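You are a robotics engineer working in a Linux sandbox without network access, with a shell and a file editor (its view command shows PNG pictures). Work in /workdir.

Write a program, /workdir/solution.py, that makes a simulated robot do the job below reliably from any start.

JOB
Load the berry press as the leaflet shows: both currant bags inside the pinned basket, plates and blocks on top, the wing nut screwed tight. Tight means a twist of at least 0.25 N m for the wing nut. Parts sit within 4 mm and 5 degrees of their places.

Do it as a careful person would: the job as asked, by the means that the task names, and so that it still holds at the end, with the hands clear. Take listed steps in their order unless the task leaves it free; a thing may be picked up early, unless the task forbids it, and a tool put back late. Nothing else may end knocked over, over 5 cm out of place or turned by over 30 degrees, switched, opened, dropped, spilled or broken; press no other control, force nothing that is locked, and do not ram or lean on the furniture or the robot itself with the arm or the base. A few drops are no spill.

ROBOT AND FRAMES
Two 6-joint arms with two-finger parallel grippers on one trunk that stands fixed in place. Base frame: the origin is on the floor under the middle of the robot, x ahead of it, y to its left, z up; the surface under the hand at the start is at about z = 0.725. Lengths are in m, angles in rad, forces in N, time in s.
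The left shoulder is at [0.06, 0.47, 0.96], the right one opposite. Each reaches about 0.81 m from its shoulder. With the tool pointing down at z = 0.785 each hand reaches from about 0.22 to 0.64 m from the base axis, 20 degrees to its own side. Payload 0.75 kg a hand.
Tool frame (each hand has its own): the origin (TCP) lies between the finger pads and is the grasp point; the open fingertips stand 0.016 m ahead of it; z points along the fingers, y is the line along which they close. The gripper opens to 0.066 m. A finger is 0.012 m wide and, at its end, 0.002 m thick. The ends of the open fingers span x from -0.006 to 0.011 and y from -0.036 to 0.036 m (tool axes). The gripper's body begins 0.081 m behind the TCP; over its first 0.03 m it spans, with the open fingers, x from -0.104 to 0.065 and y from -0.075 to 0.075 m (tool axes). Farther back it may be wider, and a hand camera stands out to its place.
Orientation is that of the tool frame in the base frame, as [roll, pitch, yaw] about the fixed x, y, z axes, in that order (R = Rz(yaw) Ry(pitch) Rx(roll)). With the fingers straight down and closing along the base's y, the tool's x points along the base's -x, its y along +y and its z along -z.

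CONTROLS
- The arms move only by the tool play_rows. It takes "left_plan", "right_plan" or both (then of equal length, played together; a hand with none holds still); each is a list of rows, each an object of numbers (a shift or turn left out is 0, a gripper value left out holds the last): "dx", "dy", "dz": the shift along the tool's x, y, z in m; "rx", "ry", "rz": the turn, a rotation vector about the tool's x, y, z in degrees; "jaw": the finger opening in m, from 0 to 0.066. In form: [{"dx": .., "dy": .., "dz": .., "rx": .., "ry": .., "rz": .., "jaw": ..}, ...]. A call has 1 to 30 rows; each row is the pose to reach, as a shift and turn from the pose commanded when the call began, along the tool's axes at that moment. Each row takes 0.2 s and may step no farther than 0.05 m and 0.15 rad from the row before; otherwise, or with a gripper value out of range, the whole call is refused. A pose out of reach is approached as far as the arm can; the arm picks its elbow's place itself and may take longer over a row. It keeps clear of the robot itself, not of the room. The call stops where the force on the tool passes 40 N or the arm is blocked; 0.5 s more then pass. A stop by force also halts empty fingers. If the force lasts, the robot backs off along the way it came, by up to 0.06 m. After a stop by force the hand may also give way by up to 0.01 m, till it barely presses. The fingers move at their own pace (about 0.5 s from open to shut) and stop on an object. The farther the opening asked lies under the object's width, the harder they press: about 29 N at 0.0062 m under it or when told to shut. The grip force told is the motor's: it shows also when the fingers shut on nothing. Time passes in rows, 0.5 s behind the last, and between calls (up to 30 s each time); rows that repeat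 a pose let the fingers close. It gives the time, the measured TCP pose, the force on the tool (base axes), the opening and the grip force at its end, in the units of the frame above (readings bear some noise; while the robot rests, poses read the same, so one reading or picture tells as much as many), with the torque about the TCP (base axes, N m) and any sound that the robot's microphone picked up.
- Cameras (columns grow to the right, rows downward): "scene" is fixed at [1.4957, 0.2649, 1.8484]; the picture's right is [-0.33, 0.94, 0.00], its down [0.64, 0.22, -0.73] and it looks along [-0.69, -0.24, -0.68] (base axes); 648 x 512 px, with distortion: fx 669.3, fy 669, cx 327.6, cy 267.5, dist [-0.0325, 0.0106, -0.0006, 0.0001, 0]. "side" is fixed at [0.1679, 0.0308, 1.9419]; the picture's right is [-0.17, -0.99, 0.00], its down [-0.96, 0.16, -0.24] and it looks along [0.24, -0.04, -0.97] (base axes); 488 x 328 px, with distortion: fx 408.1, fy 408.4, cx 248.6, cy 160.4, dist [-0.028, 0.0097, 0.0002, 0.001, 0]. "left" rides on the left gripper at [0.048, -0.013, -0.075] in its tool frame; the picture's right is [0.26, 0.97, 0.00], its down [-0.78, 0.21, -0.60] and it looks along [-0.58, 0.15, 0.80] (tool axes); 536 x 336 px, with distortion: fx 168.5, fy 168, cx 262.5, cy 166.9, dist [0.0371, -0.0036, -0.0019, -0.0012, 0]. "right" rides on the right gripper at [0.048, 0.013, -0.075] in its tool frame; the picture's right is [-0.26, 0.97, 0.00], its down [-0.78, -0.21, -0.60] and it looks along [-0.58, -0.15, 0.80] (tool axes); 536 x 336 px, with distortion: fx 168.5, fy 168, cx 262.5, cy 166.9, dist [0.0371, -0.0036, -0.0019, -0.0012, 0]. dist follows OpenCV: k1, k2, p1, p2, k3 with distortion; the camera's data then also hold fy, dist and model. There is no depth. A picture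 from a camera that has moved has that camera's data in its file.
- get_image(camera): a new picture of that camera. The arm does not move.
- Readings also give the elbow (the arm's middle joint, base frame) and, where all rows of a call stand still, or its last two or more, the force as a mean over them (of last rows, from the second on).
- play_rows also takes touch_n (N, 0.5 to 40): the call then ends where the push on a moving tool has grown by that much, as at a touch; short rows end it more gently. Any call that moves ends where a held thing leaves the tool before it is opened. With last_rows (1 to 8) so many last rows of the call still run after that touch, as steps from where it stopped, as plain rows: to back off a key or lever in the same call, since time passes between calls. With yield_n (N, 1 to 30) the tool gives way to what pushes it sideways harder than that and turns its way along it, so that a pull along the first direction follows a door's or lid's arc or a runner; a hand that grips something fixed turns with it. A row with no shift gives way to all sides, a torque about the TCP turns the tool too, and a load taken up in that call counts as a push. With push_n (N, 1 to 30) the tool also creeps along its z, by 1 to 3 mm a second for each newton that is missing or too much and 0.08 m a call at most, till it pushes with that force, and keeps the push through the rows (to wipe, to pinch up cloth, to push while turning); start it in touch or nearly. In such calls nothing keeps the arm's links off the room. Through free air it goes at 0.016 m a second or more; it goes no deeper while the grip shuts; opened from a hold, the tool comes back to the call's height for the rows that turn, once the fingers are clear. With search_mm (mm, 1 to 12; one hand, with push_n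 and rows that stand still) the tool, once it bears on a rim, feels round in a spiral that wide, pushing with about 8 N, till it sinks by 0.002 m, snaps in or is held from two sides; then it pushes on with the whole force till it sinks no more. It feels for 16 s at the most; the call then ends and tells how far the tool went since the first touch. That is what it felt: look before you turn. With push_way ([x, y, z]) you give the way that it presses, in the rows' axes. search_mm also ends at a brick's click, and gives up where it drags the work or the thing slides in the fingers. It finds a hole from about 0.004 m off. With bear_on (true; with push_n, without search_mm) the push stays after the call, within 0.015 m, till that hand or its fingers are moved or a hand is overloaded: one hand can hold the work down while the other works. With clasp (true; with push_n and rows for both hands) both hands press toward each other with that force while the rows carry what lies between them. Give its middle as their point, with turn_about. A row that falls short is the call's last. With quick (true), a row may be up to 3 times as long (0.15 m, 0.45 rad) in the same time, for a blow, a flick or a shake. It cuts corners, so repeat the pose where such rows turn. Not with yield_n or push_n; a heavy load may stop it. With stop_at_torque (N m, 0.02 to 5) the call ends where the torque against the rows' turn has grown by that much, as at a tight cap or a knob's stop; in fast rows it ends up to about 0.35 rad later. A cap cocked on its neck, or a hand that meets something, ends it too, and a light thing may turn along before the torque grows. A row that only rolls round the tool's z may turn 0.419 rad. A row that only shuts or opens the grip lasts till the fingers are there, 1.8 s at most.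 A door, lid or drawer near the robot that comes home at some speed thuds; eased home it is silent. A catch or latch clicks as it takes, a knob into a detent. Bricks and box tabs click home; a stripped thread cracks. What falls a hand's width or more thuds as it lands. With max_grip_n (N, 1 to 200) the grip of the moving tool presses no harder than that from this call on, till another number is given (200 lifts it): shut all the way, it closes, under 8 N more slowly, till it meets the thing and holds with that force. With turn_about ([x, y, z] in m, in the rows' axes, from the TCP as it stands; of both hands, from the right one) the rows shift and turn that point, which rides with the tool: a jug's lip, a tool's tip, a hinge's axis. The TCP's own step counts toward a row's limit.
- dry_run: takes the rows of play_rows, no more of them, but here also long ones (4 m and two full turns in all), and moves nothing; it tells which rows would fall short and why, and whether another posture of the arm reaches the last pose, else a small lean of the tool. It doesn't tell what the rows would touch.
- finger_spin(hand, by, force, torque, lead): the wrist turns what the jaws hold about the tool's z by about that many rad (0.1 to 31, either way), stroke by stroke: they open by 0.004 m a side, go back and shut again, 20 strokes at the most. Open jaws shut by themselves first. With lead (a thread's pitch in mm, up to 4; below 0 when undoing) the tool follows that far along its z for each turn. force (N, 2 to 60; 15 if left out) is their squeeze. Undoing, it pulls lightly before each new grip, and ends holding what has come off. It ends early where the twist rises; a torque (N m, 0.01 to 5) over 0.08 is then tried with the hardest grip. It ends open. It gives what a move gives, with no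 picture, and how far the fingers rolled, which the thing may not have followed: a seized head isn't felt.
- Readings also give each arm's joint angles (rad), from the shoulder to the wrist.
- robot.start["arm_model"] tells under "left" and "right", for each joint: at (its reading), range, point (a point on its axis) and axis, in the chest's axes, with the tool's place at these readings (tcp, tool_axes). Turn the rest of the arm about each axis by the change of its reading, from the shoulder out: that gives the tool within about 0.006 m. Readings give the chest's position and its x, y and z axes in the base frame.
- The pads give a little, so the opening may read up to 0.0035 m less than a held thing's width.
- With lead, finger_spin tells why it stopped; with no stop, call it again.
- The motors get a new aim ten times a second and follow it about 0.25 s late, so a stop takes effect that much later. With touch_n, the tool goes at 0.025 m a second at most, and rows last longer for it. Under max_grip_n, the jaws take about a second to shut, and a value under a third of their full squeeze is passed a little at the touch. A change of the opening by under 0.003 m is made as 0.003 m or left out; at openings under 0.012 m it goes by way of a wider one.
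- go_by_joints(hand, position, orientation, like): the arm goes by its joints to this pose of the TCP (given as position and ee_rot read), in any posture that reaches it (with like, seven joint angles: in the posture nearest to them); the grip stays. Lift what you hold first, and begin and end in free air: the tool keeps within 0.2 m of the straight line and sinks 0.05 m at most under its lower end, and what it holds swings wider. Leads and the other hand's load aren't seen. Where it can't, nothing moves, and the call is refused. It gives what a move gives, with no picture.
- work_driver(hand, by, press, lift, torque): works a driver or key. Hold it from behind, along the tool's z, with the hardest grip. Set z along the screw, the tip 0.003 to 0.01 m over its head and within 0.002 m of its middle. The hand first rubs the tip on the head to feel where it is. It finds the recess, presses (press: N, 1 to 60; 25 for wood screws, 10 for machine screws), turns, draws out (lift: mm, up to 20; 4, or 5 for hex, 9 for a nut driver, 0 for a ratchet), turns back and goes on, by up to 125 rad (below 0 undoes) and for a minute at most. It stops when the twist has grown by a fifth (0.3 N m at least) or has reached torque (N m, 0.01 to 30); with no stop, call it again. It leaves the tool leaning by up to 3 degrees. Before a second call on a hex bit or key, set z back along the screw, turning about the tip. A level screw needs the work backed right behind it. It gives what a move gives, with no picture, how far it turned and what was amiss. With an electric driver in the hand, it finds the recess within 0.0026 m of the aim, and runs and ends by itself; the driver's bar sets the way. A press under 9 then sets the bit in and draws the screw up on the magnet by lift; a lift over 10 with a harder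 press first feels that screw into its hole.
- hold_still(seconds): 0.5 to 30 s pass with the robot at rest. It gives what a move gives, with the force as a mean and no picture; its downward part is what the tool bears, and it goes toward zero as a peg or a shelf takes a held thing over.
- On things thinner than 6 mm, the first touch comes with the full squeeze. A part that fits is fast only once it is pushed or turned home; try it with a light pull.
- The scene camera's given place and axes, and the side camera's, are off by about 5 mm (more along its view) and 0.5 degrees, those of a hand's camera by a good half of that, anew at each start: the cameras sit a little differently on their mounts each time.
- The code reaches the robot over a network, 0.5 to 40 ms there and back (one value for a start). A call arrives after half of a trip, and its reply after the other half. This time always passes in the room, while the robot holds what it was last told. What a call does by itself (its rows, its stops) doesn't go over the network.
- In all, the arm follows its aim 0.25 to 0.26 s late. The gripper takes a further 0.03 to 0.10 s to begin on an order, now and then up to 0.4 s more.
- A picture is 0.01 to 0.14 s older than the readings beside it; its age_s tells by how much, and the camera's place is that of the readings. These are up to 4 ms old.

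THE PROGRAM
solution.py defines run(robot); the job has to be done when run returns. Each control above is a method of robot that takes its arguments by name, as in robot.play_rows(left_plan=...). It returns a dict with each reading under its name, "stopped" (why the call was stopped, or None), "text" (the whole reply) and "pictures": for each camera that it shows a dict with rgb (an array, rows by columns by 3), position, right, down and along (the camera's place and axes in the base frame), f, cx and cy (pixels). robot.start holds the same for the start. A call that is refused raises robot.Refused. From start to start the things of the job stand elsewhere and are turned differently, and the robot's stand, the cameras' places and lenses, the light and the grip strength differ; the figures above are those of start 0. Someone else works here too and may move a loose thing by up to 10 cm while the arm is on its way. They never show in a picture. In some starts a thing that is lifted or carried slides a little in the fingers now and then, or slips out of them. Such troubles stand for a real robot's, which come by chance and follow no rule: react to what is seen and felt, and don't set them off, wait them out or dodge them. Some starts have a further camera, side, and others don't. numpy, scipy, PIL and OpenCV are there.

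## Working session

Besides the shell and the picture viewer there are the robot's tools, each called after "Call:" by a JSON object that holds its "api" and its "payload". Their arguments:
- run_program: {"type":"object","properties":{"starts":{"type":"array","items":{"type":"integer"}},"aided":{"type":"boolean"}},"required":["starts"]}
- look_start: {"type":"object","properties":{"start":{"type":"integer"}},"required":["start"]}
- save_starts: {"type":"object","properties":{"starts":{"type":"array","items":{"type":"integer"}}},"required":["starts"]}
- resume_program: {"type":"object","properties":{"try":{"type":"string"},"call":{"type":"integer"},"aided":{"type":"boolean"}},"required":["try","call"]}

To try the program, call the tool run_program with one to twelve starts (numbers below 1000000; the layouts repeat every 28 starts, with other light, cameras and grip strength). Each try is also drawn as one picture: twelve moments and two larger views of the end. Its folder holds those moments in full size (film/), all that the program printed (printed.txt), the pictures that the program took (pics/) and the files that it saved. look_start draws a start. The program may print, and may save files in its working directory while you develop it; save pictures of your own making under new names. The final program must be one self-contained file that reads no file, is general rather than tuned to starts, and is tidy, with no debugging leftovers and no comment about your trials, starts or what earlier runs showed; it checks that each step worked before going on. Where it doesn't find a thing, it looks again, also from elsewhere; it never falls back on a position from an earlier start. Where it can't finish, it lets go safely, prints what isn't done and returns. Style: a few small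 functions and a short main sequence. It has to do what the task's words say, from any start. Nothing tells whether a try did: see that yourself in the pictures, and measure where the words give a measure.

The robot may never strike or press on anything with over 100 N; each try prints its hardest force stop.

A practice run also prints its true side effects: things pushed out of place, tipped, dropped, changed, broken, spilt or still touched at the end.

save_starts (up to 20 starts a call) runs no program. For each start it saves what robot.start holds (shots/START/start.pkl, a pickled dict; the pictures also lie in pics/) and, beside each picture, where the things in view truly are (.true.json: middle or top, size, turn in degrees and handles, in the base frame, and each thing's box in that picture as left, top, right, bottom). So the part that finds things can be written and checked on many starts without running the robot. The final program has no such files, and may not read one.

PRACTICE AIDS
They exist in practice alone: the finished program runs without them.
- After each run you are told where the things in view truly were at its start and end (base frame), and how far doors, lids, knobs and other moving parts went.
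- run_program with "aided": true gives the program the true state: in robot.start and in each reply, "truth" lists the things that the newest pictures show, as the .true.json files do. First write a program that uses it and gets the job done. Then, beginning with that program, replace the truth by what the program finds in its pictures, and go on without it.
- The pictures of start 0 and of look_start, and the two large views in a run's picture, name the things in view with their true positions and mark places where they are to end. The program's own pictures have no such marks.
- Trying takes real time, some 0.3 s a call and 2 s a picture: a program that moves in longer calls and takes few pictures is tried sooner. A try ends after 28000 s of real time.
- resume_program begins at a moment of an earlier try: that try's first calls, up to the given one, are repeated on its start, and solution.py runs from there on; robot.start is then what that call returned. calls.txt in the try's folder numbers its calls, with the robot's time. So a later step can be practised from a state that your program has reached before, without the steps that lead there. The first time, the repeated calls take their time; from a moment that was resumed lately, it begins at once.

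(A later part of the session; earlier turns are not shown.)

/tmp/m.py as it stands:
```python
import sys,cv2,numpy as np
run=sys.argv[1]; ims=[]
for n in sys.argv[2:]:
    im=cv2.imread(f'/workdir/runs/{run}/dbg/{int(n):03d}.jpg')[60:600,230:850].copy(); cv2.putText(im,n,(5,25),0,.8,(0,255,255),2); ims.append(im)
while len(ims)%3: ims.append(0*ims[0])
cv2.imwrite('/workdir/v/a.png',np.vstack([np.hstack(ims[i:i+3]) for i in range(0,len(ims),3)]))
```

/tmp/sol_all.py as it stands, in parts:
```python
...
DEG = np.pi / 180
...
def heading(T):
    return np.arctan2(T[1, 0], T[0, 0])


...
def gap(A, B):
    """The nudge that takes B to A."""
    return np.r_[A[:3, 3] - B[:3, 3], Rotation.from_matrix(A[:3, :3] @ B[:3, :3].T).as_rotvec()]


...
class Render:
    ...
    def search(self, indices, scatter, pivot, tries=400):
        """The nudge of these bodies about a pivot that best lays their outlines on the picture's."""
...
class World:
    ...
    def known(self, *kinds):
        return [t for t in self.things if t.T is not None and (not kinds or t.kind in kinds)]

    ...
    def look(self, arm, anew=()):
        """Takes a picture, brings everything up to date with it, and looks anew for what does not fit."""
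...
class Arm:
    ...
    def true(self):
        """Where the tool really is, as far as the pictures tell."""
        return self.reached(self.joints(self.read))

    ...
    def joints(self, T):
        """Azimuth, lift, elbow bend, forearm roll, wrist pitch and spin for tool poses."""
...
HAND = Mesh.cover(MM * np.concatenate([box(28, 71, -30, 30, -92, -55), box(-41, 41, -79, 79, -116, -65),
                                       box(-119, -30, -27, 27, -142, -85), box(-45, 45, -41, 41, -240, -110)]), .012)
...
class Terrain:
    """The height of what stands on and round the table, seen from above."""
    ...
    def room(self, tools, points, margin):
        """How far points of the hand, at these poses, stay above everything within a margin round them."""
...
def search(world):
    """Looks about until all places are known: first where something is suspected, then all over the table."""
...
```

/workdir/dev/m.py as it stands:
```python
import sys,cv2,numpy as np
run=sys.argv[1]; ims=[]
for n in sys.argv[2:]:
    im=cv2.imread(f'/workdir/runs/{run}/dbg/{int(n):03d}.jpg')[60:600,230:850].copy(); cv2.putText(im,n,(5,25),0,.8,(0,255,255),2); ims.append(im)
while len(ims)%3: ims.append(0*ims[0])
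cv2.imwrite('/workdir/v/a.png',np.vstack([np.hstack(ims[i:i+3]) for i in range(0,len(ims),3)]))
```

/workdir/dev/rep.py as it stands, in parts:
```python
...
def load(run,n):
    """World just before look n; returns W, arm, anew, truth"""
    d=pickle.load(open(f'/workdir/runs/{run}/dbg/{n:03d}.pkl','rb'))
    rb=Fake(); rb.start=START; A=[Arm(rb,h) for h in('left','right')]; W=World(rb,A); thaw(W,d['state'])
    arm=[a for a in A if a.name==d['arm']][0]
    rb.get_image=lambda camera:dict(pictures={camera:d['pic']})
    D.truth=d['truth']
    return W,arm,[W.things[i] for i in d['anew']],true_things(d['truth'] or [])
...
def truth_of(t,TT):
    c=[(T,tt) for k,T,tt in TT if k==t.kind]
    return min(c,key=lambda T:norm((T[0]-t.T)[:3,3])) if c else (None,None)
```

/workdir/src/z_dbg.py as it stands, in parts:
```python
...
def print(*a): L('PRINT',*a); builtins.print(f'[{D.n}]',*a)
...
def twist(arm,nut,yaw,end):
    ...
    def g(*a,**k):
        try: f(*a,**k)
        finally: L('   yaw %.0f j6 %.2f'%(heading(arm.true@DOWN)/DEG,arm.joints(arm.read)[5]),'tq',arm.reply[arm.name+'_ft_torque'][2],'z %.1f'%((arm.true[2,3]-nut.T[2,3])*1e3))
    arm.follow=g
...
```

```bash
cd /workdir; cat dev/fin.py; for r in 112 113 114 115 117 118 119; do echo == $r; ./py dev/fin.py 021_start$r; grep -E "seat (pla|blo)" runs/021_start$r/log.txt | sed -E 's/ +/ /g' | cut -c1-120 | awk '!s[$2$3]++'; done
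```

```text
from rep import *
import sys,glob
def rel(TT):
    P=[T for k,T,_ in TT if k=='press']
    if not P: return 'no press'
    out=[]
    for k,T,t in sorted(TT,key=lambda x:list(COUNTS).index(x[0])):
        R=inv(P[0])@T
        if k in('press','leaflet','holder') or norm(R[:2,3])>.1: continue
        y=(t['yaw']-heading(P[0])/DEG+90)%180-90
        c=apply(inv(P[0]),np.array([t['centre']]))[0]*1000
        out.append(f"{k[:3]}({R[0,3]*1000:.0f},{R[1,3]*1000:.0f},{c[2]:.0f};{y:.0f},{t.get('tilt',0):.0f})")
    return ' '.join(out)
if __name__=='__main__':
    run=sys.argv[1]
    ns=sorted(int(f[-7:-4]) for f in glob.glob(f'runs/{run}/dbg/*.pkl'))
    for n in ([int(a) for a in sys.argv[2:]] or ns[-1:]):
        d=pickle.load(open(f'runs/{run}/dbg/{n:03d}.pkl','rb')); print(n,rel(true_things(d['truth'])))
== 112
241 bla(0,3,85;2,0) gre(0,-2,85;1,0) bag(0,0,71;1,0) bag(-1,1,71;0,0) pla(-1,-0,124;1,0) pla(0,2,124;1,0) blo(21,2,147;0,0) blo(-21,-1,147;1,0) nut(0,-1,178;8,0) pin(-77,-2,124;-84,0) pin(77,2,124;20,0)
 seat plate 0 ok est(-0.6 2.4 105.5 0.2 0.4 0.1) true(-0.4 1.7 106.5 0.0 0.0 1.0) tilt 0
 seat plate 1 ok est(-0.8 0.9 106.1 0.5 1.6 -179.7) true(-0.4 -0.3 106.5 -0.0 -0.0 -180.0) tilt 0
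 seat block 0 ok est(19.6 1.7 133.2 -0.4 -0.7 -0.6) true(18.7 1.7 134.5 -0.0 -0.0 -180.0) tilt 0
 seat block 1 ok est(-21.1 1.9 135.0 -0.3 -0.4 -0.3) true(-22.8 2.0 134.5 -0.0 -0.0 -180.0) tilt 0
== 113
220 bla(-1,1,85;-1,0) gre(-1,-3,85;-1,0) bag(-2,0,71;-1,0) bag(-1,-3,71;-1,0) pla(-3,-0,124;-1,0) pla(-2,-3,124;-3,0) blo(-25,-2,147;-1,0) blo(18,-1,147;-1,0) nut(-1,-0,178;29,0) pin(76,-2,124;-16,0) pin(-77,0,124;83,0)
 seat plate 0 ok est(-2.0 0.8 106.4 -0.6 -0.2 -1.3) true(-1.5 0.6 106.5 0.0 0.0 -2.0) tilt 0
 seat plate 1 ok est(-1.1 -1.5 106.4 0.3 -1.4 177.9) true(-0.3 -2.3 106.5 0.0 0.0 178.0) tilt 0
 seat block 1 ok est(-23.4 -1.1 133.4 -0.0 0.3 -1.0) true(-22.8 -1.5 134.5 0.0 0.0 179.0) tilt 0
 seat block 0 ok est(18.3 -2.3 133.1 -0.1 -0.5 -1.0) true(17.6 -2.4 134.5 0.0 0.0 -1.0) tilt 0
== 114
271 bla(-1,2,85;0,0) gre(-1,-1,85;0,0) bag(-2,-2,71;0,0) bag(2,1,71;0,0) pla(-2,0,124;0,0) pla(-2,1,124;1,0) blo(18,-0,147;0,0) blo(-23,-4,147;-1,0) nut(-1,-0,178;-11,0) pin(-79,1,124;-86,0) pin(76,1,124;-13,0)
 seat plate 1 ok est(0.0 -1.9 106.6 -0.5 -1.2 179.5) true(0.4 -3.2 106.5 0.0 0.0 179.0) tilt 0
 seat plate 0 ok est(-0.9 1.5 105.8 -0.3 0.4 0.1) true(-1.3 1.9 106.5 0.0 0.0 -0.0) tilt 0
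 seat block 1 ok est(-21.5 3.9 134.4 0.1 -0.8 -0.5) true(-22.1 3.4 134.5 0.0 0.0 180.0) tilt 0
 seat block 0 ok est(19.6 0.9 134.0 0.1 0.3 1.1) true(18.5 0.8 134.5 -0.0 -0.0 -179.0) tilt 0
== 115
230 bla(-2,2,85;0,0) gre(-1,-2,85;0,0) bag(-1,0,70;0,0) bag(-2,1,70;1,0) pla(-2,2,123;0,0) pla(-2,-0,123;-1,0) blo(-24,1,146;0,0) blo(18,2,146;1,0) nut(-1,-0,178;-26,0) pin(75,-1,123;-21,0) pin(-78,0,123;77,0)
 seat plate 1 ok est(-1.2 0.4 106.2 -0.4 -0.8 179.3) true(-1.8 -0.5 106.5 0.0 0.0 180.0) tilt 0
 seat plate 0 ok est(-1.1 1.1 106.1 -0.2 -0.0 -1.0) true(-1.5 1.6 106.5 0.0 0.0 -0.0) tilt 0
 seat block 0 ok est(18.9 0.7 133.6 -0.8 -0.8 -1.4) true(18.3 -0.1 134.5 0.0 0.0 -1.0) tilt 0
 seat block 1 ok est(-22.8 1.6 133.0 -2.4 0.9 179.3) true(-23.6 1.3 134.5 0.0 0.0 180.0) tilt 0
== 117
217 bla(-1,1,85;-1,0) gre(-1,-3,85;-1,0) bag(-3,-0,71;1,0) bag(0,1,71;0,0) pla(-2,-2,124;-1,0) pla(-2,1,124;-1,0) blo(18,1,147;-1,0) blo(-23,-1,147;0,0) nut(-0,-1,178;-28,0) pin(77,-1,124;-20,0) pin(-77,0,124;84,0)
 seat plate 0 ok est(-1.2 1.0 105.9 -0.3 -0.2 -0.6) true(-1.7 1.5 106.5 0.0 0.0 0.0) tilt 0
 seat plate 1 ok est(-2.1 -0.7 106.4 -0.7 -1.5 178.8) true(-2.1 -1.6 106.5 0.0 0.0 179.0) tilt 0
 seat block 0 ok est(18.7 0.1 133.5 -0.3 0.3 -2.0) true(18.8 -0.2 134.5 0.0 0.0 -2.0) tilt 0
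 seat block 1 ok est(-24.0 0.8 133.7 -1.2 0.1 -0.7) true(-24.2 1.1 134.5 0.0 0.0 -1.0) tilt 0
== 118
368 bla(0,2,85;1,0) gre(1,-3,85;1,0) bag(0,0,71;1,0) bag(1,-0,71;1,0) pla(0,-3,124;0,0) pla(0,0,124;0,0) blo(21,1,147;1,0) blo(-20,-2,147;1,0) nut(1,-0,178;2,0) pin(78,1,124;-82,0) pin(-76,-2,124;-23,0)
 seat plate 0 ok est(0.4 0.1 105.7 -0.3 0.1 -0.4) true(-0.2 -0.0 106.5 0.0 0.0 -1.0) tilt 0
 seat plate 1 ok est(0.2 -2.1 105.3 0.5 0.7 -179.9) true(0.4 -2.7 106.5 -0.0 -0.0 -180.0) tilt 0
 seat block 0 ok est(21.0 -0.9 133.8 0.1 -0.2 -0.2) true(21.1 -1.5 134.5 0.0 0.0 0.0) tilt 0
 seat block 1 ok est(-21.3 -2.2 134.3 1.0 0.2 0.3) true(-20.1 -3.2 134.5 -0.0 -0.0 -180.0) tilt 0
== 119
203 bla(-1,3,85;1,0) gre(-0,-2,85;0,0) bag(0,-2,70;0,0) bag(0,1,70;0,0) pla(-0,0,123;0,0) pla(0,2,123;0,0) blo(-21,-0,146;1,0) blo(22,2,146;0,0) nut(0,-0,178;77,0) pin(76,1,123;1,0) pin(-78,1,123;82,0)
 seat plate 1 ok est(-0.5 1.2 106.6 -0.4 -1.4 180.0) true(-0.2 0.4 106.5 0.0 0.0 180.0) tilt 0
 seat plate 0 ok est(-0.7 1.4 106.1 -0.8 -0.3 0.1) true(-1.7 1.5 106.5 0.0 0.0 0.0) tilt 0
 seat block 0 ok est(21.2 0.6 132.6 1.3 -0.0 -179.4) true(20.2 0.3 134.5 0.0 0.0 1.0) tilt 0
 seat block 1 ok est(-21.2 1.7 133.8 0.5 2.2 0.2) true(-21.1 1.7 134.5 0.0 0.0 180.0) tilt 0
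```

```bash
cd /workdir; python dev/m.py 021_start114 52 53 54 204 208 211
```

```text
(no output)
```

View /workdir/v/a.png

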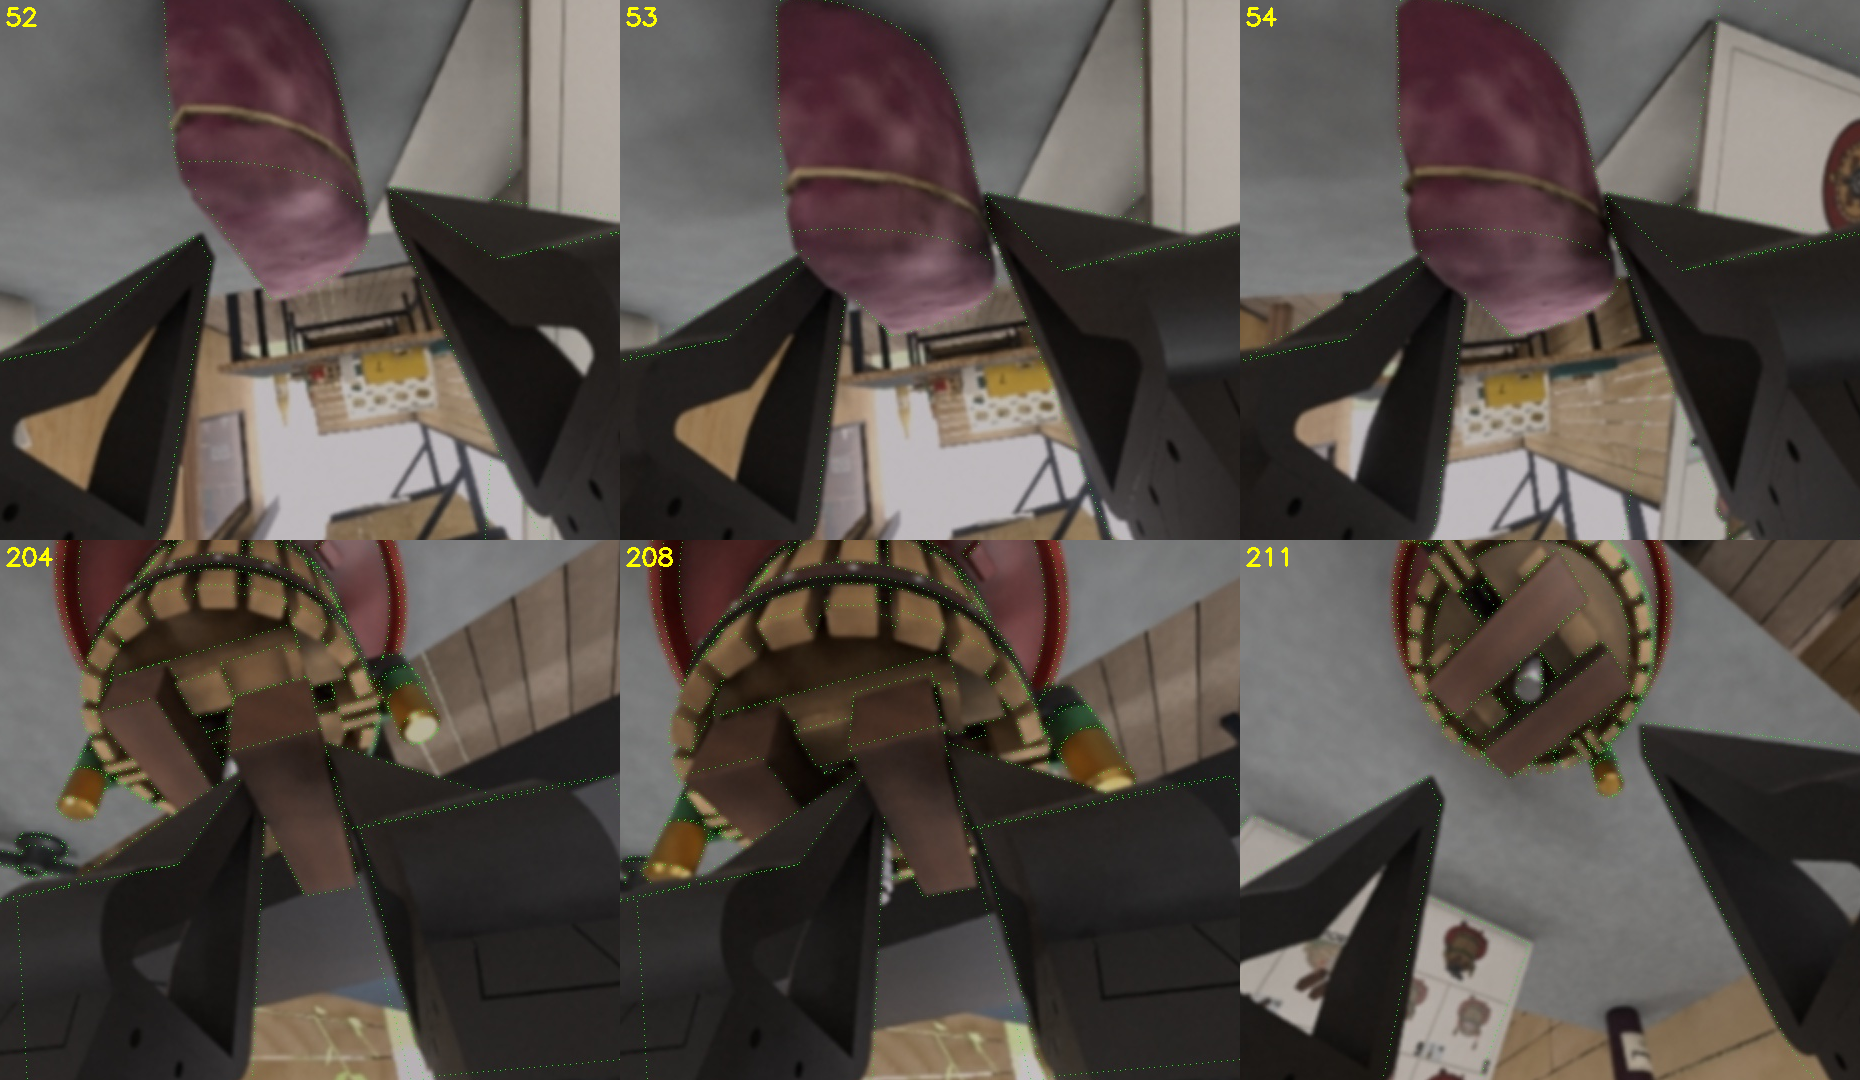

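```bash
cd /workdir; cat > dev/t_x.py <<'E'
from rep import *
import re,sys
for run in sys.argv[1:]:
    lines=open(f'runs/{run}/log.txt').read().split('\n'); last=None; print(run)
    for i,l in enumerate(lines):
        m=re.match(r' *(\d+) c\d+',l)
        if m: last=(int(m[1]),l)
        if l.startswith('>> let_go') and last and re.search(r'\*(pla|blo)',last[1]) and int(re.search(r'(\d+)\] w',last[1])[1])>100:
            out=[]
            for n in (last[0],last[0]+1,last[0]+3):
                W,arm,anew,TT=load(run,n)
                if n==last[0]: idx=W.things.index(arm.load)
                W.look(arm); t=W.things[idx]; P=[T for k,T,_ in TT if k=='press']; T,_=truth_of(t,TT)
                e=inv(W.things[0].T)@t.T; 
                out.append('est(%.1f %.1f)'%tuple(e[:2,3]*1e3)+(' true(%.1f %.1f)'%tuple((inv(P[0])@T)[:2,3]*1e3) if P and T is not None else ''))
            print(' ',last[0],t.kind,arm.name[0],'yaw %.0f'%(heading(W.things[0].T)/DEG),re.search(r'goal \(\S+ \S+',last[1])[0],' | '.join(out))
E
for r in 113 114 115 117; do ./py dev/t_x.py 021_start$r > /tmp/o$r & done; wait; cat /tmp/o11[3457]
```

```text
021_start113
  130 plate r yaw -109 goal (0.3 1.7 est(-2.0 0.5) true(-1.9 0.3) | est(-1.7 0.5) true(-0.9 0.6) | est(-2.0 0.8) true(-1.5 0.6)
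  144 plate r yaw -109 goal (1.7 0.5 est(-2.6 0.6) true(-1.5 0.6) | est(-1.4 -1.5) true(-1.0 -0.7) | est(-1.1 -1.5) true(-1.0 -0.7)
  155 block r yaw -109 goal (0.5 0.3 est(-22.7 -0.3) true(-22.8 -1.5) | est(-23.3 -0.8) true(-22.8 -1.5) | est(-23.4 -1.1) true(-22.8 -1.5)
  176 block r yaw -109 goal (0.1 1.2 est(18.7 -1.5) true(17.6 -2.4) | est(18.1 -1.8) true(17.6 -2.4) | est(18.3 -2.3) true(17.6 -2.4)
021_start114
  172 plate r yaw -111 goal (-1.0 -0.3 est(-0.4 -2.1) true(-0.5 -2.3) | est(-0.2 -2.5) true(0.4 -3.2) | est(0.0 -1.9) true(0.4 -3.2)
  185 plate r yaw -111 goal (0.1 1.0 est(-2.4 -0.5) true(-2.0 -0.4) | est(-1.2 0.5) true(-1.2 -0.4) | est(-0.9 1.5) true(-1.2 -0.4)
  196 block r yaw -111 goal (1.3 -0.1 est(-22.2 1.5) true(-22.1 3.4) | est(-21.3 2.4) true(-22.1 3.4) | est(-21.5 3.9) true(-22.1 3.4)
  208 block r yaw -111 goal (-0.1 0.2 est(20.1 0.6) true(19.8 0.3) | est(20.5 0.2) true(18.5 0.8) | est(19.6 0.9) true(18.5 0.8)
  224 block r yaw -111 goal (1.3 0.1 est(-23.4 2.5) true(-24.5 1.4) | est(-23.9 2.4) true(-24.5 1.4) | est(-23.8 1.8) true(-24.5 1.4)
021_start115
  153 plate r yaw -87 goal (0.9 0.9 est(-1.3 0.6) true(-1.2 -0.5) | est(-1.2 0.2) true(-1.8 -0.5) | est(-1.2 0.4) true(-1.8 -0.5)
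  166 plate r yaw -87 goal (0.8 0.6 est(-1.2 1.2) true(-1.5 1.6) | est(-1.1 0.4) true(-1.8 -0.5) | est(-1.1 1.1) true(-1.5 1.6)
  177 block r yaw -87 goal (0.4 0.9 est(19.0 0.7) true(18.3 -0.1) | est(18.9 0.4) true(18.3 -0.1) | est(18.9 0.7) true(18.3 -0.1)
  188 block r yaw -87 goal (0.6 1.0 est(-23.4 1.8) true(-23.7 0.3) | est(-23.4 1.9) true(-23.6 1.3) | est(-22.8 1.6) true(-23.6 1.3)
021_start117
  138 plate r yaw -91 goal (-0.2 0.5 est(-1.2 -0.1) true(-1.3 0.5) | est(-1.5 0.4) true(-1.7 1.5) | est(-1.2 1.0) true(-1.7 1.5)
  151 plate r yaw -91 goal (-0.1 1.4 est(-2.6 -0.5) true(-2.0 -2.6) | est(-2.6 -0.3) true(-2.1 -1.6) | est(-2.1 -0.7) true(-2.1 -1.6)
  162 block r yaw -91 goal (0.5 0.3 est(18.6 0.2) true(18.8 -0.2) | est(17.7 0.1) true(18.8 -0.2) | est(18.7 0.1) true(18.8 -0.2)
  173 block r yaw -91 goal (1.1 0.9 est(-23.8 1.0) true(-24.2 1.1) | est(-23.2 0.7) true(-24.2 1.1) | est(-24.0 0.8) true(-24.2 1.1)
```

```bash
cd /workdir; cat > dev/t_x.py <<'E'
from rep import *
for n in (51,52,53,54,55):
    W,arm,anew,TT=load('021_start114',n)
    print(n,arm.joints(arm.read).round(3).tolist(),((arm.joints(arm.sent)-arm.joints(arm.read))/DEG).round(1),(gap(arm.sent,arm.read)[:3]*1e3).round(0),arm.read[:3,2],(arm.lag/DEG).round(1)[:,1:3].tolist())
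    t=Terrain(W,[x for x in W.things if x.kind=='bag']); print('   room',[round(float(t.room(arm.true,HAND,m)),3) for m in (.003,.01,.03)],[ (gap(x.T,truth_of(x,TT)[0])[:3]*1e3).round() for x in W.known('leaflet') if truth_of(x,TT)[0] is not None])
E
./py dev/t_x.py; sed -n 120,130p runs/021_start114/calls.txt
```

```text
51 [0.211, 0.361, 0.587, -0.056, 0.734, 0.148] [ 0.2  0.1 -0.4 -0.4 -0.   0.1] [2. 1. 5.] [ 0.57  0.08 -0.82] [[0.3, -0.5], [2.8, -0.1]]
   room [0.132, 0.132, 0.095] [array([-2., -2.,  1.])]
52 [0.212, 0.294, 0.572, -0.075, 0.697, 0.165] [ 0.2  0.5 -0.8 -0.3 -0.3  0.4] [ 5.  3. 12.] [ 0.56  0.07 -0.83] [[0.4, -0.6], [2.8, -0.1]]
   room [0.096, 0.096, 0.057] [array([-2., -2.,  1.])]
53 [0.215, 0.274, 0.557, -0.07, 0.719, 0.165] [ 0.1  5.6 -0.7  0.1  0.2 -0.2] [15.  4. 72.] [ 0.54  0.07 -0.84] [[0.4, -0.6], [3.2, -0.1]]
   room [0.086, 0.085, 0.04] [array([-2., -2.,  1.])]
54 [0.137, 0.357, 0.637, 0.289, 0.746, -0.47] [-0.3  3.8 -0.1  0.5 -0.4 -0.7] [10. -1. 47.] [ 0.5   0.26 -0.83] [[0.4, -0.6], [3.2, -0.1]]
   room [0.11, 0.102, 0.087] [array([-2., -1.,  1.])]
55 [0.135, 0.32, 0.653, 0.31, 0.699, -0.501] [-0.2  0.6 -0.4  0.1  0.1  0.1] [ 4. -2. 10.] [ 0.49  0.27 -0.83] [[0.4, -0.6], [3.2, -0.2]]
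   room [0.085, 0.077, 0.061] [array([-2., -1.,  1.])]
120 265.1 s play_rows
121 265.1 s get_image
122 267.0 s play_rows
123 267.0 s get_image
124 268.6 s play_rows
125 270.4 s play_rows
126 271.9 s play_rows
127 272.0 s get_image
128 274.2 s play_rows
129 275.0 s go_by_joints
130 280.0 s play_rows
```

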